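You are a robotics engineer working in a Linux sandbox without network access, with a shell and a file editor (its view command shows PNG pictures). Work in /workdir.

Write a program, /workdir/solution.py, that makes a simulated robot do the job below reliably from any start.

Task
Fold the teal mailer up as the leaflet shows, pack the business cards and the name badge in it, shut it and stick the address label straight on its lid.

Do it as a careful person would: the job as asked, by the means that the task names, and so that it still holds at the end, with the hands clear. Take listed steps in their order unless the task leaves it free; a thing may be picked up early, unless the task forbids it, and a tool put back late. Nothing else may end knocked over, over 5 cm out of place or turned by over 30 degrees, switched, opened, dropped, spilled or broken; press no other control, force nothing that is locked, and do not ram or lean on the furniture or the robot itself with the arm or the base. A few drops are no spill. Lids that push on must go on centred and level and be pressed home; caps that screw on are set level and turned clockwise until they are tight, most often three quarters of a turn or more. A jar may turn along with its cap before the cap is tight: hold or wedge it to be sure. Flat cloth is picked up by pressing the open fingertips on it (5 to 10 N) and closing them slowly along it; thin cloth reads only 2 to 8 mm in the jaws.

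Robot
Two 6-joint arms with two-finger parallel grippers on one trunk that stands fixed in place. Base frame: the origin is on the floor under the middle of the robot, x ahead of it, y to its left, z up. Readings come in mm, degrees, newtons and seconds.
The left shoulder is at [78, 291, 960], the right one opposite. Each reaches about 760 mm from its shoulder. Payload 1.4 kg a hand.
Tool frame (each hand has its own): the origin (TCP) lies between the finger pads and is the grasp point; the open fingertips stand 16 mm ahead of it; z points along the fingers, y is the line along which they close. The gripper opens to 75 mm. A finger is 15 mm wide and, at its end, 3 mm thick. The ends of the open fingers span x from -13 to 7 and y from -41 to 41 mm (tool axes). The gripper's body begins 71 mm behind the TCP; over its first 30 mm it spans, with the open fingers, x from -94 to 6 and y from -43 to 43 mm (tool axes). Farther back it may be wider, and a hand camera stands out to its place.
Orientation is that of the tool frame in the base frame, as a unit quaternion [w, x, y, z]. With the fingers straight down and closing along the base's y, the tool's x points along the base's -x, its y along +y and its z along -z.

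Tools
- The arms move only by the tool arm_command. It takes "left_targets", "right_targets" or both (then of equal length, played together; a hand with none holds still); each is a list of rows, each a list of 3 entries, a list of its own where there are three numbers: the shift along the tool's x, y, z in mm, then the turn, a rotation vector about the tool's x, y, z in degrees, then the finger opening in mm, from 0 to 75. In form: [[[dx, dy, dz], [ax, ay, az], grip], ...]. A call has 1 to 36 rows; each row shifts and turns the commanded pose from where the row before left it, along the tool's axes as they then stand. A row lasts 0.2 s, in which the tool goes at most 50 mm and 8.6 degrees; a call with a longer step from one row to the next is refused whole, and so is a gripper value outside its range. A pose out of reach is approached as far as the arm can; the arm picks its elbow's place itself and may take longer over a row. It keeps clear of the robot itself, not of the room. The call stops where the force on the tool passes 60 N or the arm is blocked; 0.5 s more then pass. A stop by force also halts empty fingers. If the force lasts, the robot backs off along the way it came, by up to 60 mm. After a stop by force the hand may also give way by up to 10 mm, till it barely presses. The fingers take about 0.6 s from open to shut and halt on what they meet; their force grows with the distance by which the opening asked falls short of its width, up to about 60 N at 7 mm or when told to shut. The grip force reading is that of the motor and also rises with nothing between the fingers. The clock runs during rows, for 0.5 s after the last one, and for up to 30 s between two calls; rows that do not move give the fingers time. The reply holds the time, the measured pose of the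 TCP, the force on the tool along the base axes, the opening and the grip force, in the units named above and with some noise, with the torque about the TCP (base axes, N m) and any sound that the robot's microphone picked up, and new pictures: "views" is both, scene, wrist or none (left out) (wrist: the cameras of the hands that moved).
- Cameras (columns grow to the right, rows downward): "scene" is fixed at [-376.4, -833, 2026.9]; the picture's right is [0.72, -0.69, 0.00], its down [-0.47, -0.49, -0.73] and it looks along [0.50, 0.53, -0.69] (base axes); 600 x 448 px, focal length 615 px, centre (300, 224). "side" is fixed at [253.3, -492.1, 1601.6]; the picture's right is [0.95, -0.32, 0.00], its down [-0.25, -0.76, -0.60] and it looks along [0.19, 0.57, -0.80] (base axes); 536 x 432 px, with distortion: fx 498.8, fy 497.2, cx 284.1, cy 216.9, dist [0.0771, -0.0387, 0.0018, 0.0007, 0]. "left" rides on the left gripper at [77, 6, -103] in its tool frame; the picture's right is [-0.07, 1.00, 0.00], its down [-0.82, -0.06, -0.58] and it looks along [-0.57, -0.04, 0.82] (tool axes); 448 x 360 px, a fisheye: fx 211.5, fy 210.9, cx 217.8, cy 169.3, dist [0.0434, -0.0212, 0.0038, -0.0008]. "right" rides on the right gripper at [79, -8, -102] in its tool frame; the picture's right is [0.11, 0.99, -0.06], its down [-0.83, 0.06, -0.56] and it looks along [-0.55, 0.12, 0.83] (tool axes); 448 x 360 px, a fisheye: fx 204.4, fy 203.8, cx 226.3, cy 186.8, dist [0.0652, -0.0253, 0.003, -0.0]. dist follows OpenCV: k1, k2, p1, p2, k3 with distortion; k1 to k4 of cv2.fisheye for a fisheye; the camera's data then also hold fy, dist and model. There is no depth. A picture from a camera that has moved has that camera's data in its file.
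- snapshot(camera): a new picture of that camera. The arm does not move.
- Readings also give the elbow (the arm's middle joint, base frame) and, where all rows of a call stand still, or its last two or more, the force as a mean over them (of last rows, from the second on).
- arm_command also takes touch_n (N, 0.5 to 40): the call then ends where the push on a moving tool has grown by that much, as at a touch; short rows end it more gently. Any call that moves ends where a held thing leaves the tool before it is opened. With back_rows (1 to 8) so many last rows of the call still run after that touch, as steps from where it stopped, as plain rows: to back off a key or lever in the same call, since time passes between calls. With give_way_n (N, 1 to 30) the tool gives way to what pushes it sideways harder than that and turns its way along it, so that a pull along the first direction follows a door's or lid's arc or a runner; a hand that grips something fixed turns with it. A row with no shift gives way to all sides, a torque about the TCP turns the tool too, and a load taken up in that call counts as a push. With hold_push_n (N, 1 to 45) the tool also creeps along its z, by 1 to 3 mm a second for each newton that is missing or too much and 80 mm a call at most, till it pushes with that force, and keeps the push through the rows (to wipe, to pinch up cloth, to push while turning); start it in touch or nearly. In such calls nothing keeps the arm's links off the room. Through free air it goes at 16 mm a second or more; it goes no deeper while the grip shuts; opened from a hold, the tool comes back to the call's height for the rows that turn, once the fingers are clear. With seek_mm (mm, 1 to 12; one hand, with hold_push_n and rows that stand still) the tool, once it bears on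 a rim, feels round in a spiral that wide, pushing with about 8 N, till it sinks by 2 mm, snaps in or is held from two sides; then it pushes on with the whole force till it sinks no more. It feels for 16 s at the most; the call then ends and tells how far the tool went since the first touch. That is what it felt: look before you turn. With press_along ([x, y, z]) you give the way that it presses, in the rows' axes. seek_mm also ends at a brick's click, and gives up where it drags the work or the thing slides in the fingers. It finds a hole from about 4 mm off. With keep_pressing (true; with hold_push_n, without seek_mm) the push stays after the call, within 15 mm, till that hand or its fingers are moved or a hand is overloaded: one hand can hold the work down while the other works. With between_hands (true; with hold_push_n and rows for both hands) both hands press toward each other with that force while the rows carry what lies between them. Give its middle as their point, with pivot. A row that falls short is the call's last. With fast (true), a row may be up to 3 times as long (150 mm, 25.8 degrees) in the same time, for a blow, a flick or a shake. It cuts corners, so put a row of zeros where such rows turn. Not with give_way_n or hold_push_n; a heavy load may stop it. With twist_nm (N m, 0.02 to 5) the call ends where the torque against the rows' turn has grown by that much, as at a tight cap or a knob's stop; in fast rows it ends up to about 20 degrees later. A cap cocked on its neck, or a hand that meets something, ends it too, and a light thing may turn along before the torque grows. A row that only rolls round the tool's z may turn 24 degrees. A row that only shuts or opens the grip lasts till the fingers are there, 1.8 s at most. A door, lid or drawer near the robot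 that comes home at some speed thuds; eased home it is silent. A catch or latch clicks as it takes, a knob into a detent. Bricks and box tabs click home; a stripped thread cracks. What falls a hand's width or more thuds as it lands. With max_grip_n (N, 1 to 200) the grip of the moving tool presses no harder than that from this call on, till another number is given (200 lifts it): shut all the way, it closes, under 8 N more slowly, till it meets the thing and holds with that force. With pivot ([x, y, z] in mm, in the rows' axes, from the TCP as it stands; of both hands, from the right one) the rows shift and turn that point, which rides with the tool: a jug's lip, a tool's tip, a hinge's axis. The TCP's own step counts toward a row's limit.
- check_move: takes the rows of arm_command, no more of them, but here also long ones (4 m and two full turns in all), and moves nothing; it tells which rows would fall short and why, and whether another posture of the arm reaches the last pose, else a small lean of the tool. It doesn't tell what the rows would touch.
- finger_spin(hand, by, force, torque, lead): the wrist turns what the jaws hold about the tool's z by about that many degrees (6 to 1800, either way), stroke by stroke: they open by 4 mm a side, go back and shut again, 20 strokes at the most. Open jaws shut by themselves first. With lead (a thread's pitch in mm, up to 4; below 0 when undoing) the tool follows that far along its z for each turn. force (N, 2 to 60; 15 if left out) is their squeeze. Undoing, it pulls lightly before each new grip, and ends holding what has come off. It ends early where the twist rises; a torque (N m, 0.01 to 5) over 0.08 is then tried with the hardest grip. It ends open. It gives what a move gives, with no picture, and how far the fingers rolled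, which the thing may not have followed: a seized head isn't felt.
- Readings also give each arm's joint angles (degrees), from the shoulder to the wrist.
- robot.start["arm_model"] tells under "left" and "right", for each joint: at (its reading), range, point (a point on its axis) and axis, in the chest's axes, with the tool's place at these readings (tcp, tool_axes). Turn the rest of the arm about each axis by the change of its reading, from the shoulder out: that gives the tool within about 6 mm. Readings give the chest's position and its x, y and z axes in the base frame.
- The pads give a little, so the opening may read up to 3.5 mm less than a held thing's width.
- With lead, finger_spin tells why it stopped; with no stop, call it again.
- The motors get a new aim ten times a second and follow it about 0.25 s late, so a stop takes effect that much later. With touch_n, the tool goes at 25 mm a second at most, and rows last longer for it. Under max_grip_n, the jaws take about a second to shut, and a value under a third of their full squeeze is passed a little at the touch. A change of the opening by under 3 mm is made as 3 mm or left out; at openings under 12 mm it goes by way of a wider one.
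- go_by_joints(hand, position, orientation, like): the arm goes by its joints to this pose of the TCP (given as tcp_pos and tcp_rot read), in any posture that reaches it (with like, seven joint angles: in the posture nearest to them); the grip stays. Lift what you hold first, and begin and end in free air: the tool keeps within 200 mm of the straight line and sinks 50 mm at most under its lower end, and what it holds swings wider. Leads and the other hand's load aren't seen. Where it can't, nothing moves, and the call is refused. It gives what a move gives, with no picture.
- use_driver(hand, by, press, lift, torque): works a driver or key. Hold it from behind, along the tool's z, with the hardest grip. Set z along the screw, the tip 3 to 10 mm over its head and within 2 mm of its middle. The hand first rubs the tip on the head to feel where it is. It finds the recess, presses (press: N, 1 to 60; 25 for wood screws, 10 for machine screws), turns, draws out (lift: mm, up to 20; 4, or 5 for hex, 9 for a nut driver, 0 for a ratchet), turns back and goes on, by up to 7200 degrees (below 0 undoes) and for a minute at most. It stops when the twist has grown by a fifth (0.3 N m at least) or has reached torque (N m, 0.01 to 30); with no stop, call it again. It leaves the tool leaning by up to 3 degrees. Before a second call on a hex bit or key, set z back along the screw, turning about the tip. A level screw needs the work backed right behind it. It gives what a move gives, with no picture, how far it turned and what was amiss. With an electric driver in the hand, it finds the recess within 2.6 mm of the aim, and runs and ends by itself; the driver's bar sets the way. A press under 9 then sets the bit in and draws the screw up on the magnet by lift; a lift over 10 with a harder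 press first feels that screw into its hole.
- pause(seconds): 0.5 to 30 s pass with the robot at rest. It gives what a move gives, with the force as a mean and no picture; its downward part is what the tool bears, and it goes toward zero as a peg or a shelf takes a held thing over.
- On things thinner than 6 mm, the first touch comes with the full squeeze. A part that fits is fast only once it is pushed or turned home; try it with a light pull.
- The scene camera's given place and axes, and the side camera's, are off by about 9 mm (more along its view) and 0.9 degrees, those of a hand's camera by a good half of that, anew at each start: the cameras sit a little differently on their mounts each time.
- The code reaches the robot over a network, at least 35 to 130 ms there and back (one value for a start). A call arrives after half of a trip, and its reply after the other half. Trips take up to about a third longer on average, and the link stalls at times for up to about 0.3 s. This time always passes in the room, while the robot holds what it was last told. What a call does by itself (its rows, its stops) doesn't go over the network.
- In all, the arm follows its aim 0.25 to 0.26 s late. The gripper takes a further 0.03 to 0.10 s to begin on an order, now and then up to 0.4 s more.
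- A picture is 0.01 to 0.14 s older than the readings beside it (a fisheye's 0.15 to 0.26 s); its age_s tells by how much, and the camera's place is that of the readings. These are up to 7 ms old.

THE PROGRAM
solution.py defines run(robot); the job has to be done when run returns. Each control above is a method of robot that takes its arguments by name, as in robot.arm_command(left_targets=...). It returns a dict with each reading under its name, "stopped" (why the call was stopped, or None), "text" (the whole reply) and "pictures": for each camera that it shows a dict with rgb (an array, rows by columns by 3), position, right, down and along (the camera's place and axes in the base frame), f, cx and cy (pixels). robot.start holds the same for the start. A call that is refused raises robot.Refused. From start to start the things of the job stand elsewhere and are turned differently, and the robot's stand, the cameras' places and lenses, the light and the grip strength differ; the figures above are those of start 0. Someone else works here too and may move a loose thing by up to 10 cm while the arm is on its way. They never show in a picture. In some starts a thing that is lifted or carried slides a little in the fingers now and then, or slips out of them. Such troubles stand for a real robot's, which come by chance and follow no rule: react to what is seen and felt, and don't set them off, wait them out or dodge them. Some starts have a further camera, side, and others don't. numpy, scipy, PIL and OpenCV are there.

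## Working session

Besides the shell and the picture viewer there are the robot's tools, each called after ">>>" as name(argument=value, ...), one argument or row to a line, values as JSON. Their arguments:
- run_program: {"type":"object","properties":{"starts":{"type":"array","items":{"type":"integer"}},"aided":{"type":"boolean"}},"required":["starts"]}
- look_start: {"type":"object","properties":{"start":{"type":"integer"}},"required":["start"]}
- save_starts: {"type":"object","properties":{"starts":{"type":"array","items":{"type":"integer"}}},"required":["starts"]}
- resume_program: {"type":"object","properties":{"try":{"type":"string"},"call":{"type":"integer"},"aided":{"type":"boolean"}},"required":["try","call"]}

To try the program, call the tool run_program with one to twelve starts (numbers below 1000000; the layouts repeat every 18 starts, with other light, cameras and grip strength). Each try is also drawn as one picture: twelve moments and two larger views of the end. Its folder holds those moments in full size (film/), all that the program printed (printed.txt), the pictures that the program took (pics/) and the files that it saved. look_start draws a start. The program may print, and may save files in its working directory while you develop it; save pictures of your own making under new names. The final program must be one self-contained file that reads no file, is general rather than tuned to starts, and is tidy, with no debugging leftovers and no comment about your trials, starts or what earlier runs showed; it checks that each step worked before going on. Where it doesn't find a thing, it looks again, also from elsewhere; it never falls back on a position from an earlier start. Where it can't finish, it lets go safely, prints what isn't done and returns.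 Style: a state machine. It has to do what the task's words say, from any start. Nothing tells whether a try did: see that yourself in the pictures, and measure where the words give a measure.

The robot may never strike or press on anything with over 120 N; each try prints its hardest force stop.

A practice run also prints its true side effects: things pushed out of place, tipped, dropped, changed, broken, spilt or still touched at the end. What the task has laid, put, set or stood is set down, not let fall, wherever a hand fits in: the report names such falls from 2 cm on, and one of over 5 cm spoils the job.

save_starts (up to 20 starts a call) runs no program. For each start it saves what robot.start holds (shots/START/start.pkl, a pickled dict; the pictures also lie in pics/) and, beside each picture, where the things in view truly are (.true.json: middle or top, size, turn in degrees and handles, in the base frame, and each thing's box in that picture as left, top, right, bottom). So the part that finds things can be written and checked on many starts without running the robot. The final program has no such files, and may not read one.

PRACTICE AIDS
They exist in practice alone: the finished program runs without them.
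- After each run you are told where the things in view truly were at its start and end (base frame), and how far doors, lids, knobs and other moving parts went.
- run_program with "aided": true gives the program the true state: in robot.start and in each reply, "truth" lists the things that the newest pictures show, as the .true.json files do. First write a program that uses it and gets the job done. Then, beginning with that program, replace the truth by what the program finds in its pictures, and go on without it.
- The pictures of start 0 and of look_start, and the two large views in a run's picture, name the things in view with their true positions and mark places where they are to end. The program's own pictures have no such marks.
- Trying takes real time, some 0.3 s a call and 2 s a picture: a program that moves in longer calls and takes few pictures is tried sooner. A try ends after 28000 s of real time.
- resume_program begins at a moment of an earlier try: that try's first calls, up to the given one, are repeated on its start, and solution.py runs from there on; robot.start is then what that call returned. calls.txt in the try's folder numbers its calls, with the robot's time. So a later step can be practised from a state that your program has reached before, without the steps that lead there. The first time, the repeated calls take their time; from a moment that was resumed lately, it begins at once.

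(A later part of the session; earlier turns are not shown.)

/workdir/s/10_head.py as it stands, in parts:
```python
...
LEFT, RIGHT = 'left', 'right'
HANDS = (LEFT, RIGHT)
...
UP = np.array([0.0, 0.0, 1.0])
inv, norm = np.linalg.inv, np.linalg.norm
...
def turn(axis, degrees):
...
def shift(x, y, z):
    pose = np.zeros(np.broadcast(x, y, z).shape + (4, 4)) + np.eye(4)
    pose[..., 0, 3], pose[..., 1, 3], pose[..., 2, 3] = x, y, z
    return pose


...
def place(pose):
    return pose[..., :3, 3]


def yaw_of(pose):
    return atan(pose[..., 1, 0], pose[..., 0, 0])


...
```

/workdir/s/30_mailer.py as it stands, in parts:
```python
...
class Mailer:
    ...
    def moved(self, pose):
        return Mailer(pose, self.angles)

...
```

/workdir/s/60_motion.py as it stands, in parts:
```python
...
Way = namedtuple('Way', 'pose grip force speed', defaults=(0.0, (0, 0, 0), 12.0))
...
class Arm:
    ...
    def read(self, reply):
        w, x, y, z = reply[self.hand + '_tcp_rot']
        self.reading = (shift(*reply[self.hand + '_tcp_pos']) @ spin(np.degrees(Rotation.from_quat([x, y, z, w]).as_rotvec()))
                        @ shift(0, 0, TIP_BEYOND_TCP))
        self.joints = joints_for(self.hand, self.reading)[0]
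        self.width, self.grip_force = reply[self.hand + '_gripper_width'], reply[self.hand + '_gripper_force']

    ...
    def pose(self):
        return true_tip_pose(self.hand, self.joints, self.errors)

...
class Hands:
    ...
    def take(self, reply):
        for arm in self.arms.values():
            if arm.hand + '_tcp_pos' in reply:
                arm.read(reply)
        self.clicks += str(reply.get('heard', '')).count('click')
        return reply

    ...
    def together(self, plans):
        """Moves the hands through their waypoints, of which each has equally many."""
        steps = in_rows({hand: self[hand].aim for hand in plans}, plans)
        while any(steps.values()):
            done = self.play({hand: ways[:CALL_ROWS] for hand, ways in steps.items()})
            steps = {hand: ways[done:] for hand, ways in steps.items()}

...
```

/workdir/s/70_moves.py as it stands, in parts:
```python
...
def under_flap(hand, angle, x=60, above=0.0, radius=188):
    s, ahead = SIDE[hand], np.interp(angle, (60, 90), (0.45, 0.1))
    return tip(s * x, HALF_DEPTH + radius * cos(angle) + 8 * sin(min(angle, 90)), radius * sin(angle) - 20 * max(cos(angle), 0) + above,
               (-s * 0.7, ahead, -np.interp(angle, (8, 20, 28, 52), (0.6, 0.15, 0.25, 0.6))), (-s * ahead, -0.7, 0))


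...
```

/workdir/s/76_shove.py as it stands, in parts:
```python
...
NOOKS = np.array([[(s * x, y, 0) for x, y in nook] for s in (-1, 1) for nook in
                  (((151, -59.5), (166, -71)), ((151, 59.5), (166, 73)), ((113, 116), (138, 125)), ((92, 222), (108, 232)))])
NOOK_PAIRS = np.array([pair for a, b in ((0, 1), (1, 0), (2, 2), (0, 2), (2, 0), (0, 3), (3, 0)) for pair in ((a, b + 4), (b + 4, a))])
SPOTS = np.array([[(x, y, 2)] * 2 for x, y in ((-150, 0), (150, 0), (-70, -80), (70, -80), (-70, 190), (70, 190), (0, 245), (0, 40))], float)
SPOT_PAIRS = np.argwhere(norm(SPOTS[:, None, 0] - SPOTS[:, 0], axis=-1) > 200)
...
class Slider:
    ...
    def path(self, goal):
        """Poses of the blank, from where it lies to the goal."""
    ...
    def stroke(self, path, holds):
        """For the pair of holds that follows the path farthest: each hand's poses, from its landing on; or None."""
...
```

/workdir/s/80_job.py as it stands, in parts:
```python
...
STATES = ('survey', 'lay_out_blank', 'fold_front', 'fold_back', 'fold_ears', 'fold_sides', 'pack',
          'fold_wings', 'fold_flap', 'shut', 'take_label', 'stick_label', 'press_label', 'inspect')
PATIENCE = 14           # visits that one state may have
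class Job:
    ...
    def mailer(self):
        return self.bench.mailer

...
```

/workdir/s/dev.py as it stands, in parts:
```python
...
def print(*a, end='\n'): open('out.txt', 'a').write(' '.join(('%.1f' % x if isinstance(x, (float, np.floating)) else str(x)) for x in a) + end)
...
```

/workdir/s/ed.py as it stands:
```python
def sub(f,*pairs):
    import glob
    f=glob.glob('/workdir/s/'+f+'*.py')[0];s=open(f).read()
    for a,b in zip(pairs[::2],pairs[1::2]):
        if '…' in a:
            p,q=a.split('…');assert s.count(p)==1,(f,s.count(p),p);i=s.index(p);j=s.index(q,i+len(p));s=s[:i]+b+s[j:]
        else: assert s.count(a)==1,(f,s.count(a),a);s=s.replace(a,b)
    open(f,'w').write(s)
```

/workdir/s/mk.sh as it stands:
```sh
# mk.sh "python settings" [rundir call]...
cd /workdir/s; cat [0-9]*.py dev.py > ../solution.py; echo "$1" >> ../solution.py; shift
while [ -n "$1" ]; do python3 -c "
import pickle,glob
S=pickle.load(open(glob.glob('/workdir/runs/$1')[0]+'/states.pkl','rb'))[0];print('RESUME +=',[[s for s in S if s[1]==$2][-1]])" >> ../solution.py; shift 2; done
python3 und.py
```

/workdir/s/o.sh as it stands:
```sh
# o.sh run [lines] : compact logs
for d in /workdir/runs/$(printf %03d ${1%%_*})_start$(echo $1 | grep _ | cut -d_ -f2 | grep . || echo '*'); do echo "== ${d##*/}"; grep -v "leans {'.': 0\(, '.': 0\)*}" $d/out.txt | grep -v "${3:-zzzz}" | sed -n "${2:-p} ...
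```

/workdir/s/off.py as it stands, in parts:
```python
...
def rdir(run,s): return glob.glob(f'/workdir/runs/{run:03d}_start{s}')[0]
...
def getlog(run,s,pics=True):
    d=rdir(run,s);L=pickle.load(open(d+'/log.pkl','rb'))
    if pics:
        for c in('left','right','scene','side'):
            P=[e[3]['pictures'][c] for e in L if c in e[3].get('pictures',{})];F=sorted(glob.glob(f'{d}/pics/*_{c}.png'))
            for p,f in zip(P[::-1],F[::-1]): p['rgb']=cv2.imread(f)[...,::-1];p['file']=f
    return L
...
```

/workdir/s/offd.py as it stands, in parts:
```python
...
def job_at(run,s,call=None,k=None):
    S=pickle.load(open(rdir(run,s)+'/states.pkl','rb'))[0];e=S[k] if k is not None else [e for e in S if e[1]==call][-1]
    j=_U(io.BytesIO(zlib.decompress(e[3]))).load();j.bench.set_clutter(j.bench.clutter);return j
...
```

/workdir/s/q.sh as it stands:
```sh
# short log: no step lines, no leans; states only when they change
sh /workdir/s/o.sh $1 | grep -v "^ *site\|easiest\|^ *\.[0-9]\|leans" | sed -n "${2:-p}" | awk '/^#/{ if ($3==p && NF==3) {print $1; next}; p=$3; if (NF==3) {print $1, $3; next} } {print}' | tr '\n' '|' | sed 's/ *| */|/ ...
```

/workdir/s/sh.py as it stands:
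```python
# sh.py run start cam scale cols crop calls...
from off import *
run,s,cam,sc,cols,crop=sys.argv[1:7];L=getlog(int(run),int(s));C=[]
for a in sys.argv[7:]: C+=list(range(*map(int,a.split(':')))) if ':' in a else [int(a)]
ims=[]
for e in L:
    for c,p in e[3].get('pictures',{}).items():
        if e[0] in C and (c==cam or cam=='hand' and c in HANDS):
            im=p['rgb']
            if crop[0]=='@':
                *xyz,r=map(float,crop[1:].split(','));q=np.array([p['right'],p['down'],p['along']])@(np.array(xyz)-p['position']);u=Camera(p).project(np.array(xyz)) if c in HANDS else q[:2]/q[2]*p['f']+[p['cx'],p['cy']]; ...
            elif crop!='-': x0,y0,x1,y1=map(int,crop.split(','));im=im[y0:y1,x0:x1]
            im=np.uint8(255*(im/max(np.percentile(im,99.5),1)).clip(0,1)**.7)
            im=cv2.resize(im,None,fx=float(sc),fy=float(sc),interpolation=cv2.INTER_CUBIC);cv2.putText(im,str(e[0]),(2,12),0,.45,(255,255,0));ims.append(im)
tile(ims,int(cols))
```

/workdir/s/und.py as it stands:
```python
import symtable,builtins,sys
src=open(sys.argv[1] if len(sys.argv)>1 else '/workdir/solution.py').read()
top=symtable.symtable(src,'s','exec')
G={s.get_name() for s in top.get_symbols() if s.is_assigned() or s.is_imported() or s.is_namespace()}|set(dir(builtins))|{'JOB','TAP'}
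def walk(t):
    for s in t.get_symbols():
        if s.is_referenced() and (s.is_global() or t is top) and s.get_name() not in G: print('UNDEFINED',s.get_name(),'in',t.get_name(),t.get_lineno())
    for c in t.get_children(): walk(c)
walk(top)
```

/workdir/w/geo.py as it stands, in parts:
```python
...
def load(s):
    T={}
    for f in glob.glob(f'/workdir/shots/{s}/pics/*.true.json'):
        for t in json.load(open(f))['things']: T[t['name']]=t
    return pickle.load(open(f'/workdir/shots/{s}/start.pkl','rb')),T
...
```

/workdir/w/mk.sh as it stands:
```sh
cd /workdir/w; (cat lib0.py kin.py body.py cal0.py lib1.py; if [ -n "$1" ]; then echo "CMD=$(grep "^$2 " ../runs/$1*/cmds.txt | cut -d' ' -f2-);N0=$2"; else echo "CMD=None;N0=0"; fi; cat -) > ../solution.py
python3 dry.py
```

```bash
cd /workdir/s; cat > /tmp/e.py <<'E'
from ed import sub
sub('70', "np.interp(angle, (60, 90), (0.45, 0.1))", "np.interp(angle, (13, 40, 60, 90), (0.32, 0.45, 0.45, 0.1))", "Way(under_flap(hand, 13, 54), speed=9)", "Way(under_flap(hand, 13, 48), speed=9)", "Way(under_flap(hand, a, 54), speed=16)", "Way(under_flap(hand, a, 52), speed=16)")
E
PYTHONPATH=. python3 /tmp/e.py; cat > /tmp/a.py <<'E'
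exec(open('offd.py').read())
LOG=lambda *a:None
S=pickle.load(open(rdir(105,2)+'/states.pkl','rb'))[0]
for k,e in enumerate(S[:10]):
    if e[2]!='lay_out_blank': continue
    j=job_at(105,2,k=k);n=job_at(105,2,k=k+1);j.bench.things=n.bench.things
    P=j.slider.path(shift(374.7,-3,746.2)@turn(Z,-83.2));t=j.slider.stroke(P,NOOKS[NOOK_PAIRS]);kind='nook'
    if t is None: t=j.slider.stroke(P[:5],SPOTS[SPOT_PAIRS]);kind='spot'
    if t is None: continue
    c=len(t[LEFT]);f=lambda p:'%d,%d/%d'%(p[0,3],p[1,3],yaw_of(p))
    print(e[1],kind,c,len(P),f(P[0]),'>',f(P[c-2]),'got',f(n.mailer.pose),[np.int32(place(inv(P[0])@t[h][1])[:2]).tolist() for h in HANDS],[np.int32(place(t[h][1])[:2]).tolist() for h in HANDS])
E
python3 /tmp/a.py; python3 sh.py 105 2 scene 1.3 1 120,100,520,380 0
```

```text
144 nook 12 20 529,170/109 > 441,44/-170 got 524,171/110 [[150, -62], [-150, 56]] [[538, 333], [525, 10]]
208 nook 12 20 524,171/110 > 441,44/-170 got 520,170/112 [[150, -62], [-150, 56]] [[529, 334], [524, 10]]
233 nook 12 20 520,170/112 > 441,44/-170 got 450,-21/169 [[150, -62], [-150, 56]] [[521, 333], [524, 9]]
258 nook 5 14 450,-21/169 > 447,32/-178 got 452,-9/170 [[148, -57], [-153, 58]] [[315, 63], [590, -107]]
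297 nook 5 14 452,-9/170 > 447,33/-178 got 455,-3/171 [[148, -57], [-153, 58]] [[316, 72], [594, -92]]
311 nook 4 13 455,-3/171 > 448,31/-177 got 454,3/174 [[148, -57], [-153, 58]] [[317, 76], [598, -83]]
324 nook 14 13 454,3/174 > 374,-3/-83 got 424,41/-135 [[-153, -58], [89, 220]] [[613, 46], [343, -206]]
351 nook 8 7 424,41/-135 > 374,-3/-83 got 376,-5/-82 [[-152, -56], [148, 60]] [[492, 189], [362, -105]]
368 nook 3 2 376,-5/-82 > 374,-3/-83 got 376,-6/-82 [[-111, 118], [112, 118]] [[480, 120], [508, -101]]
```

View /workdir/w/a.png

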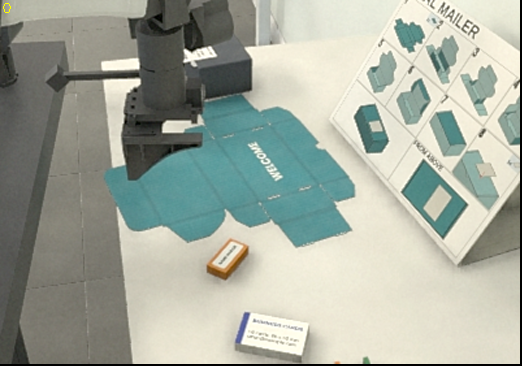

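```bash
cd /workdir/s; cat > sl.py <<'E'
# sl.py run start a b: two-hand strokes
import sys;exec(open('offd.py').read())
run,s,a,b=map(int,sys.argv[1:5]);L=getlog(run,s,False);j=job_at(run,s,k=1);o={h:[] for h in HANDS}
for e in L:
    j.hands.take(e[3])
    if a<=e[0]<=b and 'left_targets' in e[2] and 'right_targets' in e[2]:
        for h in HANDS:
            A=j.hands[h];d=place(A.pose-e[4][h][2]);o[h].append('%d,%d z%.1f f%.1f'%(d[0],d[1],A.pose[2,3]-j.bench.height,e[3][h+'_force'][2]))
for h in HANDS: print(h,*o[h],sep='|')
E
python3 sl.py 105 2 208 233; python3 sl.py 105 2 233 258; python3 sl.py 105 2 297 311; python3 sl.py 105 2 351 368
```

```text
left|-2,0 z2.2 f3.9|0,-1 z3.1 f2.6|6,-4 z4.6 f3.6|0,-5 z4.0 f1.3|4,-3 z4.1 f1.7|2,-5 z3.5 f-0.2|4,-4 z3.3 f1.7|7,-2 z3.2 f1.9|4,-7 z3.3 f1.6|2,-8 z3.1 f1.9|2,-1 z3.3 f1.7|2,1 z3.0 f2.8|0,-2 z2.8 f1.2|0,-2 z2.8 f1.5|0,0 z49.0 f-1.2
right|1,0 z3.6 f7.7|1,9 z6.1 f1.1|2,9 z4.1 f4.0|0,8 z4.3 f0.9|-4,9 z4.2 f3.6|-1,-2 z3.9 f4.7|-14,0 z4.3 f5.8|-29,0 z3.7 f9.3|-41,-5 z4.5 f11.8|-51,-15 z3.6 f14.4|-54,-29 z3.8 f17.7|-48,-51 z3.9 f17.3|-48,-51 z3.8 f17.9|-48,-51 z3.8 f16.6|1,-4 z55.9 f-0.2
left|0,0 z2.4 f4.5|2,-1 z2.4 f4.7|2,5 z2.3 f3.1|-2,4 z2.1 f6.1|-3,5 z2.0 f4.2|-4,7 z1.4 f2.8|4,-4 z1.4 f-0.3|9,-2 z1.6 f0.4|14,2 z1.8 f4.9|8,-6 z1.2 f2.7|4,-4 z1.5 f4.3|0,-4 z1.3 f0.2|-1,-5 z1.1 f2.5|-1,-5 z1.3 f1.8|-2,0 z49.8 f0.5
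right|0,0 z3.9 f3.9|0,1 z4.2 f2.8|0,4 z4.2 f1.4|0,2 z3.9 f2.8|-2,0 z4.4 f1.0|-6,0 z5.5 f3.6|8,-4 z7.0 f0.9|3,-2 z6.9 f3.0|1,0 z7.3 f0.9|0,2 z7.9 f1.2|-2,-1 z7.0 f2.8|0,0 z7.3 f4.5|0,1 z7.3 f2.8|0,1 z7.2 f3.0|0,-1 z50.3 f-0.4
left|-1,0 z0.8 f7.2|-1,0 z0.8 f4.3|2,-4 z1.4 f2.4|3,-5 z1.3 f4.3|4,-4 z1.4 f1.4|4,-4 z1.2 f1.8|4,-4 z1.1 f1.7|0,1 z49.2 f-0.6
right|-1,0 z4.5 f5.7|3,-4 z5.0 f4.0|1,-13 z5.0 f4.7|-5,14 z7.3 f0.3|-5,6 z6.9 f2.0|-4,6 z6.8 f2.6|-4,6 z6.7 f2.4|-2,0 z49.2 f-0.7
left|-1,-1 z1.5 f7.7|0,2 z1.6 f4.6|0,2 z2.0 f1.4|0,3 z1.1 f2.7|0,6 z1.2 f2.8|11,6 z1.4 f3.7|4,0 z1.5 f0.8|-3,-4 z1.3 f4.6|-3,-3 z1.3 f3.7|-3,-3 z1.3 f3.2|-1,0 z50.2 f-0.5
right|0,0 z1.5 f7.9|-1,-2 z1.5 f6.8|-1,-5 z1.7 f3.1|-2,-2 z1.7 f3.2|-8,0 z1.7 f3.7|-8,-3 z1.9 f4.2|12,-1 z2.6 f4.0|9,0 z2.5 f0.4|9,0 z2.5 f1.6|9,0 z2.4 f1.7|-1,-1 z49.0 f-0.3
```

```bash
cd /workdir/s; cat > /tmp/e.py <<'E'
from ed import sub
sub('76', "            caged = np.clip(", "            if max(map(norm, lags.values())) > 30:\n                break\n            caged = np.clip(",
"        hands.together({hand: [Way(poses[-1]), Way(shift(*(8…        self.bench.mailer = self.bench.mailer.moved(",
"""        hands.together({hand: [Way(shift(*(up * UP - out * inward[hand])) @ hands[hand].pose, speed=speed)
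                               for up, out, speed in ((0, 0, 12), (6, 6, 12), (48, 10, 20))] for hand in HANDS})
""", "moved(path[count - 2])", "moved(path[k - 1])")
sub('80', "PATIENCE = 14           # visits that one state may have", "PATIENCE = dict.fromkeys(STATES, 14) | {'lay_out_blank': 30, 'pack': 20}       # visits that a state may have", "> PATIENCE:", "> PATIENCE[self.state]:")
E
PYTHONPATH=. python3 /tmp/e.py; python3 -V; sh mk.sh "VERBOSE=0"
```

```text
Python 3.13.15
```

>>> run_program(
  starts=[11,13,15,17,3,4],
  aided=true,
)

```text
start 11: the program ran to its end; ended at 1351 s after 543 calls; force stops 0; side effects: post badge broken; picture: runs/109_start11/film.png
truly, at the start (base frame, mm): teal mailer middle [403.0, 37.0, 756.0], turned -106.0 degrees; business cards middle [391.0, -313.0, 764.0], turned -107.0 degrees; teal mailer inside top [407.0, 36.0, 757.0], turned -106.0 degrees; name badge middle [592.0, -224.0, 763.0], turned -152.0 degrees; address label middle [528.0, 324.0, 831.0], turned -118.0 degrees; teal mailer right inner wall middle [351.0, -148.0, 756.0], turned to 0.0 degrees (shut 90.0, open 0.0); teal mailer right wall top middle [359.0, -119.0, 756.0], turned to 0.0 degrees (shut 90.0, open 0.0); teal mailer right outer wall middle [368.0, -89.0, 756.0], turned to 0.0 degrees (shut 90.0, open 0.0); teal mailer right back ear middle [449.0, -104.0, 756.0], turned to 0.0 degrees (shut 90.0, open 0.0); teal mailer right front ear middle [290.0, -59.0, 756.0], turned to -0.0 degrees (shut 90.0, open 0.0); teal mailer left front ear middle [357.0, 177.0, 756.0], turned to -0.0 degrees (shut 90.0, open 0.0); teal mailer front wall middle [322.0, 59.0, 756.0], turned to 0.0 degrees (shut 90.0, open 0.0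); teal mailer left outer wall middle [438.0, 162.0, 756.0], turned to 0.0 degrees (shut 90.0, open 0.0); teal mailer left wall top middle [446.0, 192.0, 756.0], turned to 0.0 degrees (shut 90.0, open 0.0); teal mailer right lid wing middle [534.0, -119.0, 756.0], turned to 0.0 degrees (shut 90.0, open 0.0); teal mailer left inner wall middle [455.0, 222.0, 756.0], turned to 0.0 degrees (shut 90.0, open 0.0)
truly, at the end (base frame, mm): teal mailer middle [386.0, 24.0, 757.0], turned -80.0 degrees; business cards middle [391.0, -313.0, 764.0], turned -107.0 degrees; teal mailer inside top [390.0, 25.0, 758.0], turned -80.0 degrees; name badge middle [512.0, -323.0, 763.0], turned 177.0 degrees; address label middle [528.0, 324.0, 831.0], turned -118.0 degrees; name slat middle [388.0, -493.0, 773.0], turned -91.0 degrees; name slat middle [427.0, -493.0, 773.0], turned -91.0 degrees; name slat middle [467.0, -494.0, 773.0], turned -91.0 degrees; teal mailer left inner wall middle [353.0, 213.0, 757.0], turned to 0.2 degrees (shut 90.0, open 0.0); teal mailer left wall top middle [358.0, 183.0, 757.0], turned to 0.3 degrees (shut 90.0, open 0.0); slat holder middle [486.0, -494.0, 763.0], turned -91.0 degrees; name slat middle [506.0, -495.0, 773.0], turned -91.0 degrees; teal mailer left front ear middle [306.0, 134.0, 784.0], turned to -8.7 degrees (shut 90.0, open 0.0); teal mailer left outer wall middle [364.0, 152.0, 757.0], turned to 0.0 degrees (shut 90.0, open 0.0); label feeder middle [566.0, 303.0, 793.0], turned -118.0 degrees; teal mailer right inner wall middle [419.0, -165.0, 757.0], turned to 0.0 degrees (shut 90.0, open 0.0)
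truly, parts that move: teal mailer right inner wall turns from 90 (shut) to 0 (open) degrees: 0 at the start, 0 to 0.1 on the way, 0 at the end; teal mailer right wall top turns from 90 (shut) to 0 (open) degrees: 0 at the start, 0 to 0.1 on the way, -0 at the end; teal mailer right outer wall turns from 90 (shut) to 0 (open) degrees: 0 at the start, 0 to 0.6 on the way, 0 at the end; teal mailer right back ear turns from 90 (shut) to 0 (open) degrees: 0 at the start, 0 to 0.7 on the way, 0.6 at the end; teal mailer right front ear turns from 90 (shut) to 0 (open) degrees: -0 at the start, -21.8 to -0 on the way, -8.7 at the end; teal mailer left front ear turns from 90 (shut) to 0 (open) degrees: -0 at the start, -21.8 to 0.6 on the way, -8.7 at the end; teal mailer front wall turns from 90 (shut) to 0 (open) degrees: 0 at the start, 0 to 147 on the way, 87.4 at the end; teal mailer left outer wall turns from 90 (shut) to 0 (open) degrees: 0 at the start, 0 to 1.7 on the way, 0 at the end

start 13: the program ran to its end; ended at 1452 s after 652 calls; force stops 0; side effects: post badge broken; picture: runs/109_start13/film.png
truly, at the start (base frame, mm): teal mailer middle [425.0, 39.0, 751.0], turned 134.0 degrees; business cards middle [621.0, -413.0, 759.0], turned 14.0 degrees; teal mailer inside top [422.0, 36.0, 752.0], turned 134.0 degrees; name badge middle [422.0, -337.0, 758.0], turned -51.0 degrees; address label middle [456.0, 261.0, 825.0], turned -99.0 degrees; name slat middle [386.0, -547.0, 766.0], turned -88.0 degrees; name slat middle [420.0, -529.0, 766.0], turned -88.0 degrees; name slat middle [456.0, -544.0, 766.0], turned -88.0 degrees; teal mailer right inner wall middle [292.0, 178.0, 751.0], turned to 0.0 degrees (shut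 90.0, open 0.0); label feeder middle [500.0, 254.0, 788.0], turned -99.0 degrees; slat holder middle [474.0, -543.0, 757.0], turned -88.0 degrees; name slat middle [491.0, -543.0, 766.0], turned -88.0 degrees; teal mailer right front ear middle [400.0, 185.0, 751.0], turned to -0.0 degrees (shut 90.0, open 0.0); teal mailer right wall top middle [314.0, 156.0, 751.0], turned to 0.0 degrees (shut 90.0, open 0.0); teal mailer right outer wall middle [335.0, 133.0, 751.0], turned to 0.0 degrees (shut 90.0, open 0.0); name slat middle [527.0, -541.0, 766.0], turned -88.0 degrees
truly, at the end (base frame, mm): teal mailer middle [423.0, -27.0, 751.0], turned 175.0 degrees; business cards middle [621.0, -413.0, 759.0], turned 14.0 degrees; teal mailer inside top [423.0, -31.0, 752.0], turned 175.0 degrees; name badge middle [418.0, -338.0, 758.0], turned -52.0 degrees; address label middle [456.0, 261.0, 825.0], turned -99.0 degrees; teal mailer tuck flap middle [400.0, -272.0, 751.0], turned to 0.0 degrees (shut 90.0, open 0.0); name slat middle [386.0, -547.0, 766.0], turned -88.0 degrees; name slat middle [420.0, -529.0, 766.0], turned -88.0 degrees; label feeder middle [500.0, 254.0, 788.0], turned -99.0 degrees; teal mailer right lid wing middle [294.0, -183.0, 751.0], turned to 0.0 degrees (shut 90.0, open 0.0); name slat middle [456.0, -544.0, 766.0], turned -88.0 degrees; teal mailer lid middle [407.0, -193.0, 751.0], turned to 0.0 degrees (shut 90.0, open 0.0); slat holder middle [474.0, -543.0, 757.0], turned -88.0 degrees; name slat middle [491.0, -543.0, 766.0], turned -88.0 degrees; name slat middle [527.0, -541.0, 766.0], turned -88.0 degrees; teal mailer left lid wing middle [521.0, -205.0, 751.0], turned to 0.1 degrees (shut 90.0, open 0.0)
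truly, parts that move: teal mailer right inner wall turns from 90 (shut) to 0 (open) degrees: 0 at the start, 0 to 0 on the way, 0 at the end; teal mailer right front ear turns from 90 (shut) to 0 (open) degrees: -0 at the start, -0 to 0.7 on the way, -0 at the end; teal mailer right wall top turns from 90 (shut) to 0 (open) degrees: 0 at the start, 0 to 0.2 on the way, 0.2 at the end; teal mailer right outer wall turns from 90 (shut) to 0 (open) degrees: 0 at the start, 0 to 0 on the way, 0 at the end; teal mailer left lid wing turns from 90 (shut) to 0 (open) degrees: 0 at the start, 0 to 0.1 on the way, 0.1 at the end; teal mailer tuck flap turns from 90 (shut) to 0 (open) degrees: -0 at the start, -0 to -0 on the way, 0 at the end; teal mailer front wall turns from 90 (shut) to 0 (open) degrees: 0 at the start, 0 to 0 on the way, 0 at the end; teal mailer right back ear turns from 90 (shut) to 0 (open) degrees: 0 at the start, 0 to 0 on the way, 0 at the end

start 15: the program ran to its end; ended at 1634 s after 682 calls; force stops 0; side effects: post label is still touched; picture: runs/109_start15/film.png
truly, at the start (base frame, mm): teal mailer middle [376.0, -91.0, 743.0], turned -120.0 degrees; business cards middle [537.0, -317.0, 752.0], turned 100.0 degrees; teal mailer inside top [379.0, -93.0, 744.0], turned -120.0 degrees; name badge middle [382.0, -400.0, 750.0], turned 74.0 degrees; address label middle [638.0, 219.0, 818.0], turned -99.0 degrees; name slat middle [276.0, -596.0, 758.0], turned -100.0 degrees; name slat middle [312.0, -602.0, 758.0], turned -100.0 degrees; name slat middle [347.0, -609.0, 758.0], turned -100.0 degrees; slat holder middle [365.0, -612.0, 749.0], turned -100.0 degrees; name slat middle [383.0, -615.0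, 758.0], turned -100.0 degrees; name slat middle [418.0, -622.0, 758.0], turned -100.0 degrees; teal mailer front wall middle [304.0, -49.0, 743.0], turned to -0.0 degrees (shut 90.0, open 0.0); teal mailer left front ear middle [367.0, 56.0, 743.0], turned to -0.0 degrees (shut 90.0, open 0.0); name slat middle [453.0, -628.0, 758.0], turned -100.0 degrees; teal mailer left outer wall middle [441.0, 21.0, 743.0], turned to -0.0 degrees (shut 90.0, open 0.0); teal mailer left wall top middle [457.0, 48.0, 743.0], turned to -0.0 degrees (shut 90.0, open 0.0)
truly, at the end (base frame, mm): teal mailer middle [370.0, 55.0, 743.0], turned -83.0 degrees; business cards middle [382.0, 22.0, 753.0], turned -173.0 degrees; teal mailer inside top [374.0, 56.0, 744.0], turned -83.0 degrees; name badge middle [381.0, 96.0, 752.0], turned -173.0 degrees; address label middle [308.0, 382.0, 989.0], turned 19.0 degrees; teal mailer left wall top middle [358.0, 153.0, 801.0], turned to 96.1 degrees (shut 90.0, open 0.0); name slat middle [276.0, -596.0, 758.0], turned -100.0 degrees; teal mailer left outer wall middle [358.0, 156.0, 772.0], turned to 89.6 degrees (shut 90.0, open 0.0); teal mailer left front ear middle [327.0, 150.0, 771.0], turned to 89.5 degrees (shut 90.0, open 0.0); name slat middle [312.0, -602.0, 758.0], turned -100.0 degrees; teal mailer left inner wall middle [359.0, 151.0, 772.0], turned to 83.9 degrees (shut 90.0, open 0.0); teal mailer left lid wing middle [359.0, 142.0, 778.0], turned to 102.9 degrees (shut 90.0, open 0.0); teal mailer left back ear middle [389.0, 157.0, 770.0], turned to 89.5 degrees (shut 90.0, open 0.0); name slat middle [347.0, -609.0, 758.0], turned -100.0 degrees; name slat middle [383.0, -615.0, 758.0], turned -100.0 degrees; slat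 holder middle [365.0, -612.0, 749.0], turned -100.0 degrees
truly, parts that move: teal mailer front wall turns from 90 (shut) to 0 (open) degrees: -0 at the start, -0 to 147.7 on the way, 89.2 at the end; teal mailer left front ear turns from 90 (shut) to 0 (open) degrees: -0 at the start, -24.1 to 153.4 on the way, 89.5 at the end; teal mailer left outer wall turns from 90 (shut) to 0 (open) degrees: -0 at the start, -0 to 90.5 on the way, 89.6 at the end; teal mailer left wall top turns from 90 (shut) to 0 (open) degrees: -0 at the start, -0.2 to 102.4 on the way, 96.1 at the end; teal mailer right inner wall turns from 90 (shut) to 0 (open) degrees: -0 at the start, -0.1 to 105.8 on the way, 83.8 at the end; teal mailer right wall top turns from 90 (shut) to 0 (open) degrees: -0 at the start, -0 to 102.7 on the way, 95.5 at the end; teal mailer right front ear turns from 90 (shut) to 0 (open) degrees: 0 at the start, -24.1 to 153.7 on the way, 89.5 at the end; teal mailer right back ear turns from 90 (shut) to 0 (open) degrees: 0 at the start, -22.5 to 155.5 on the way, 89.5 at the end

start 17: the program ran to its end; ended at 1527 s after 634 calls; force stops 0; side effects: none; picture: runs/109_start17/film.png
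truly, at the start (base frame, mm): teal mailer middle [468.0, -237.0, 748.0], turned -114.0 degrees; business cards middle [374.0, -532.0, 756.0], turned 155.0 degrees; teal mailer inside top [472.0, -239.0, 749.0], turned -114.0 degrees; name badge middle [618.0, -514.0, 755.0], turned 102.0 degrees; address label middle [693.0, 33.0, 822.0], turned -90.0 degrees; name slat middle [343.0, -700.0, 764.0], turned -105.0 degrees; teal mailer left front ear middle [443.0, -92.0, 748.0], turned to -0.0 degrees (shut 90.0, open 0.0); name slat middle [380.0, -710.0, 764.0], turned -105.0 degrees; name slat middle [416.0, -719.0, 764.0], turned -105.0 degrees; teal mailer front wall middle [392.0, -203.0, 748.0], turned to 0.0 degrees (shut 90.0, open 0.0); slat holder middle [434.0, -724.0, 754.0], turned -105.0 degrees; teal mailer left outer wall middle [521.0, -119.0, 748.0], turned to 0.0 degrees (shut 90.0, open 0.0); teal mailer left wall top middle [534.0, -90.0, 748.0], turned to 0.0 degrees (shut 90.0, open 0.0); name slat middle [453.0, -729.0, 764.0], turned -105.0 degrees; teal mailer left inner wall middle [547.0, -62.0, 748.0], turned to 0.0 degrees (shut 90.0, open 0.0); teal mailer right inner wall middle [389.0, -413.0, 748.0], turned to 0.0 degrees (shut 90.0, open 0.0)
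truly, at the end (base frame, mm): teal mailer middle [481.0, -101.0, 748.0], turned -76.0 degrees; business cards middle [494.0, -130.0, 758.0], turned -166.0 degrees; teal mailer inside top [485.0, -100.0, 749.0], turned -76.0 degrees; name badge middle [486.0, -61.0, 757.0], turned -168.0 degrees; address label middle [693.0, 33.0, 822.0], turned -90.0 degrees; teal mailer right lid wing middle [535.0, -178.0, 861.0], turned to 102.6 degrees (shut 90.0, open 0.0); teal mailer right wall top middle [504.0, -197.0, 806.0], turned to 95.6 degrees (shut 90.0, open 0.0); teal mailer right front ear middle [474.0, -204.0, 775.0], turned to 89.5 degrees (shut 90.0, open 0.0); teal mailer tuck flap middle [514.0, -93.0, 927.0], turned to 59.5 degrees (shut 90.0, open 0.0); teal mailer right outer wall middle [505.0, -199.0, 777.0], turned to 89.6 degrees (shut 90.0, open 0.0); teal mailer right inner wall middle [504.0, -194.0, 777.0], turned to 83.6 degrees (shut 90.0, open 0.0); teal mailer front wall middle [427.0, -114.0, 776.0], turned to 90.1 degrees (shut 90.0, open 0.0); teal mailer right back ear middle [534.0, -189.0, 775.0], turned to 89.5 degrees (shut 90.0, open 0.0); teal mailer lid middle [535.0, -87.0, 860.0], turned to -0.5 degrees (shut 90.0, open 0.0); name slat middle [343.0, -700.0, 764.0], turned -105.0 degrees; name slat middle [380.0, -710.0, 764.0], turned -105.0 degrees
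truly, parts that move: teal mailer left front ear turns from 90 (shut) to 0 (open) degrees: -0 at the start, -11.5 to 151.7 on the way, 89.5 at the end; teal mailer front wall turns from 90 (shut) to 0 (open) degrees: 0 at the start, 0 to 143.4 on the way, 90.1 at the end; teal mailer left outer wall turns from 90 (shut) to 0 (open) degrees: 0 at the start, 0 to 90.5 on the way, 89.6 at the end; teal mailer left wall top turns from 90 (shut) to 0 (open) degrees: 0 at the start, -0.2 to 102.7 on the way, 95.6 at the end; teal mailer left inner wall turns from 90 (shut) to 0 (open) degrees: 0 at the start, 0 to 102.9 on the way, 83.7 at the end; teal mailer right inner wall turns from 90 (shut) to 0 (open) degrees: 0 at the start, 0 to 104.1 on the way, 83.6 at the end; teal mailer right front ear turns from 90 (shut) to 0 (open) degrees: -0 at the start, -11.5 to 147.9 on the way, 89.5 at the end; teal mailer right wall top turns from 90 (shut) to 0 (open) degrees: 0 at the start, 0 to 98.1 on the way, 95.6 at the end

start 3: the program ran to its end; ended at 1467 s after 605 calls; force stops 0; side effects: none; picture: runs/109_start3/film.png
truly, at the start (base frame, mm): teal mailer middle [485.0, 89.0, 753.0], turned -2.0 degrees; business cards middle [444.0, -182.0, 761.0], turned 105.0 degrees; teal mailer inside top [485.0, 93.0, 754.0], turned -2.0 degrees; name badge middle [704.0, -82.0, 760.0], turned 123.0 degrees; address label middle [441.0, 427.0, 828.0], turned -68.0 degrees; teal mailer left front ear middle [360.0, 11.0, 753.0], turned to -0.0 degrees (shut 90.0, open 0.0); teal mailer left inner wall middle [293.0, 96.0, 753.0], turned to 0.0 degrees (shut 90.0, open 0.0); teal mailer left wall top middle [324.0, 95.0, 753.0], turned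 to 0.0 degrees (shut 90.0, open 0.0); teal mailer left outer wall middle [355.0, 93.0, 753.0], turned to -0.0 degrees (shut 90.0, open 0.0); teal mailer left back ear middle [365.0, 176.0, 753.0], turned to 0.0 degrees (shut 90.0, open 0.0); teal mailer left lid wing middle [377.0, 261.0, 753.0], turned to 0.0 degrees (shut 90.0, open 0.0); teal mailer front wall middle [482.0, 5.0, 753.0], turned to 0.0 degrees (shut 90.0, open 0.0); teal mailer back wall middle [488.0, 173.0, 753.0], turned to -0.0 degrees (shut 90.0, open 0.0); teal mailer lid middle [491.0, 256.0, 753.0], turned to -0.0 degrees (shut 90.0, open 0.0); teal mailer tuck flap middle [493.0, 336.0, 753.0], turned to -0.0 degrees (shut 90.0, open 0.0); teal mailer right front ear middle [605.0, 3.0, 753.0], turned to -0.0 degrees (shut 90.0, open 0.0)
truly, at the end (base frame, mm): teal mailer middle [396.0, 46.0, 753.0], turned -89.0 degrees; business cards middle [404.0, 10.0, 763.0], turned -178.0 degrees; teal mailer inside top [400.0, 46.0, 754.0], turned -89.0 degrees; name badge middle [414.0, 84.0, 762.0], turned 3.0 degrees; address label middle [392.0, 31.0, 811.0], turned -88.0 degrees; teal mailer lid middle [396.0, 46.0, 809.0], turned to 91.5 degrees (shut 90.0, open 0.0); teal mailer right wall top middle [398.0, -53.0, 811.0], turned to 95.6 degrees (shut 90.0, open 0.0); teal mailer right lid wing middle [397.0, -42.0, 788.0], turned to 102.9 degrees (shut 90.0, open 0.0); teal mailer right inner wall middle [398.0, -50.0, 783.0], turned to 83.7 degrees (shut 90.0, open 0.0); teal mailer right outer wall middle [398.0, -55.0, 783.0], turned to 89.6 degrees (shut 90.0, open 0.0); teal mailer right back ear middle [428.0, -52.0, 781.0], turned to 89.5 degrees (shut 90.0, open 0.0); teal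 mailer right front ear middle [367.0, -54.0, 781.0], turned to 89.5 degrees (shut 90.0, open 0.0); teal mailer back wall middle [450.0, 47.0, 783.0], turned to 90.7 degrees (shut 90.0, open 0.0); teal mailer tuck flap middle [342.0, 44.0, 781.0], turned to 88.0 degrees (shut 90.0, open 0.0); teal mailer front wall middle [340.0, 44.0, 782.0], turned to 89.4 degrees (shut 90.0, open 0.0); teal mailer left wall top middle [393.0, 144.0, 811.0], turned to 94.3 degrees (shut 90.0, open 0.0)
truly, parts that move: teal mailer left front ear turns from 90 (shut) to 0 (open) degrees: -0 at the start, -23.9 to 155.3 on the way, 89.5 at the end; teal mailer left inner wall turns from 90 (shut) to 0 (open) degrees: 0 at the start, 0 to 106.6 on the way, 85.6 at the end; teal mailer left wall top turns from 90 (shut) to 0 (open) degrees: 0 at the start, -0.2 to 102.7 on the way, 94.3 at the end; teal mailer left outer wall turns from 90 (shut) to 0 (open) degrees: -0 at the start, -0 to 90.5 on the way, 89.6 at the end; teal mailer left back ear turns from 90 (shut) to 0 (open) degrees: 0 at the start, -23.7 to 159.4 on the way, 89.5 at the end; teal mailer left lid wing turns from 90 (shut) to 0 (open) degrees: 0 at the start, -2.3 to 172 on the way, 102.9 at the end; teal mailer front wall turns from 90 (shut) to 0 (open) degrees: 0 at the start, 0 to 147.6 on the way, 89.4 at the end; teal mailer back wall turns from 90 (shut) to 0 (open) degrees: -0 at the start, -0.1 to 150.6 on the way, 90.7 at the end

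start 4: the program ran to its end; ended at 2067 s after 917 calls; force stops 0; side effects: post badge broken; picture: runs/109_start4/film.png
truly, at the start (base frame, mm): teal mailer middle [520.0, 123.0, 744.0], turned 138.0 degrees; business cards middle [620.0, -277.0, 753.0], turned 52.0 degrees; teal mailer inside top [518.0, 120.0, 745.0], turned 138.0 degrees; name badge middle [436.0, -241.0, 751.0], turned -79.0 degrees; address label middle [640.0, 306.0, 818.0], turned -50.0 degrees; teal mailer right back ear middle [374.0, 143.0, 744.0], turned to 0.0 degrees (shut 90.0, open 0.0); teal mailer right lid wing middle [323.0, 73.0, 744.0], turned to 0.0 degrees (shut 90.0, open 0.0); teal mailer right inner wall middle [377.0, 251.0, 744.0], turned to 0.0 degrees (shut 90.0, open 0.0); teal mailer right wall top middle [400.0, 230.0, 744.0], turned to 0.0 degrees (shut 90.0, open 0.0); teal mailer right outer wall middle [423.0, 210.0, 744.0], turned to 0.0 degrees (shut 90.0, open 0.0); teal mailer lid middle [409.0, -1.0, 744.0], turned to -0.0 degrees (shut 90.0, open 0.0); teal mailer back wall middle [464.0, 60.0, 744.0], turned to -0.0 degrees (shut 90.0, open 0.0); teal mailer tuck flap middle [356.0, -61.0, 744.0], turned to -0.0 degrees (shut 90.0, open 0.0); teal mailer right front ear middle [483.0, 266.0, 744.0], turned to -0.0 degrees (shut 90.0, open 0.0); name slat middle [517.0, -468.0, 760.0], turned -83.0 degrees; teal mailer front wall middle [576.0, 186.0, 744.0], turned to 0.0 degrees (shut 90.0, open 0.0)
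truly, at the end (base frame, mm): teal mailer middle [436.0, 5.0, 744.0], turned -89.0 degrees; business cards middle [440.0, -29.0, 755.0], turned 2.0 degrees; teal mailer inside top [440.0, 5.0, 745.0], turned -89.0 degrees; name badge middle [465.0, -301.0, 751.0], turned 180.0 degrees; address label middle [640.0, 306.0, 818.0], turned -50.0 degrees; name slat middle [517.0, -468.0, 760.0], turned -83.0 degrees; teal mailer right lid wing middle [494.0, -109.0, 858.0], turned to 0.5 degrees (shut 90.0, open 0.0); teal mailer left lid wing middle [492.0, 120.0, 858.0], turned to 0.5 degrees (shut 90.0, open 0.0); name slat middle [555.0, -463.0, 760.0], turned -83.0 degrees; teal mailer right wall top middle [437.0, -94.0, 802.0], turned to 94.3 degrees (shut 90.0, open 0.0); teal mailer left wall top middle [435.0, 104.0, 802.0], turned to 96.8 degrees (shut 90.0, open 0.0); teal mailer left front ear middle [404.0, 103.0, 772.0], turned to 89.5 degrees (shut 90.0, open 0.0); teal mailer right front ear middle [406.0, -94.0, 772.0], turned to 89.5 degrees (shut 90.0, open 0.0); name slat middle [593.0, -458.0, 760.0], turned -83.0 degrees; teal mailer right outer wall middle [437.0, -96.0, 773.0], turned to 89.6 degrees (shut 90.0, open 0.0); teal mailer left outer wall middle [435.0, 106.0, 773.0], turned to 89.6 degrees (shut 90.0, open 0.0)
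truly, parts that move: teal mailer right back ear turns from 90 (shut) to 0 (open) degrees: 0 at the start, -27.5 to 161.1 on the way, 89.5 at the end; teal mailer right lid wing turns from 90 (shut) to 0 (open) degrees: 0 at the start, 0 to 8.8 on the way, 0.5 at the end; teal mailer right inner wall turns from 90 (shut) to 0 (open) degrees: 0 at the start, 0 to 104.7 on the way, 86 at the end; teal mailer right wall top turns from 90 (shut) to 0 (open) degrees: 0 at the start, 0 to 102.8 on the way, 94.3 at the end; teal mailer right outer wall turns from 90 (shut) to 0 (open) degrees: 0 at the start, 0 to 90.5 on the way, 89.6 at the end; teal mailer lid turns from 90 (shut) to 0 (open) degrees: -0 at the start, -0.7 to 13.2 on the way, -0.5 at the end; teal mailer back wall turns from 90 (shut) to 0 (open) degrees: -0 at the start, -0.1 to 152.2 on the way, 89.3 at the end; teal mailer tuck flap turns from 90 (shut) to 0 (open) degrees: -0 at the start, -0.1 to 4.6 on the way, 1.2 at the end
```

```bash
cd /workdir/s; ls; wc -l [0-9]*.py dev.py; for s in 11 13 4; do echo == $s; sh q.sh 109_$s '/pack/,$p' 2500; done
```

```text
10_head.py
20_arm.py
30_mailer.py
40_vision.py
42_things.py
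45_calib.py
50_bench.py
52_map.py
60_motion.py
65_eyes.py
70_moves.py
72_handling.py
74_worker.py
76_shove.py
80_job.py
a.py
chk.py
ct.py
dev.py
dry.py
ed.py
gp.py
l.sh
mk.sh
mkdata.py
mm.py
mock.py
o.sh
off.py
offd.py
pos.py
q.sh
sh.py
sl.py
tk.py
tr.py
tv.py
und.py
x.py
x.txt
   139 10_head.py
   118 20_arm.py
   131 30_mailer.py
   293 40_vision.py
   105 42_things.py
    57 45_calib.py
    52 50_bench.py
    41 52_map.py
   337 60_motion.py
   178 65_eyes.py
   294 70_moves.py
    72 72_handling.py
   104 74_worker.py
   114 76_shove.py
   445 80_job.py
   117 dev.py
  2597 total
== 11
Not done: fold back, fold ears, fold sides, pack, fold wings, fold flap, shut, take label, stick label, press label, inspect|T 384,27/-80 lfe=0|M [-0.1 0.5 0.1] ?0.00 lfe=-8|#543 t1351 real 1324 cpu 70|

== 13
Not done: lay out blank, fold front, fold back, fold ears, fold sides, pack, fold wings, fold flap, shut, take label, stick label, press label, inspect|T 423,-26/175 lbe=4 ri=0|#652 t1452 real 1064 cpu 234|

== 4
#475 pack|T 439,0/-90 ri=86|grasp 59.7 60.0 3.4|grasp 58.9 60.0 7.4|T 439,0/-90|T 439,0/-90 li=92|#506|#509|pack: no name badge to be seen|#528|T 439,0/-90 li=84|pack: no name badge to be seen|#551|T 439,0/-90|pack: no name badge to be seen|#574|T 439,0/-90|pack: no name badge to be seen|#593|T 439,0/-90|pack: no name badge to be seen|#614|T 439,0/-90 li=92|pack: no name badge to be seen|#637|T 439,0/-90 li=84 ri=92|pack: no name badge to be seen|#660|T 439,0/-90 ri=86|pack: no name badge to be seen|#683|T 439,0/-90|pack: no name badge to be seen|#706|T 439,0/-90|pack: no name badge to be seen|#727|T 439,0/-90|pack: no name badge to be seen|#750|T 439,0/-90 li=92|pack: no name badge to be seen|#773|T 439,0/-90 li=84|pack: no name badge to be seen|#796|T 439,0/-90 ri=92|pack: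 no name badge to be seen|#820|T 439,0/-90|pack: no name badge to be seen|#843|T 439,0/-90 ri=86|pack: no name badge to be seen|#866|T 439,0/-90 ri=92|pack: no name badge to be seen|#887|T 439,0/-90|pack: no name badge to be seen|Not done: pack, fold wings, fold flap, shut, take label, stick label, press label, inspect|T 439,0/-90 ri=86|#917 t2067 real 1865 cpu 159|
```

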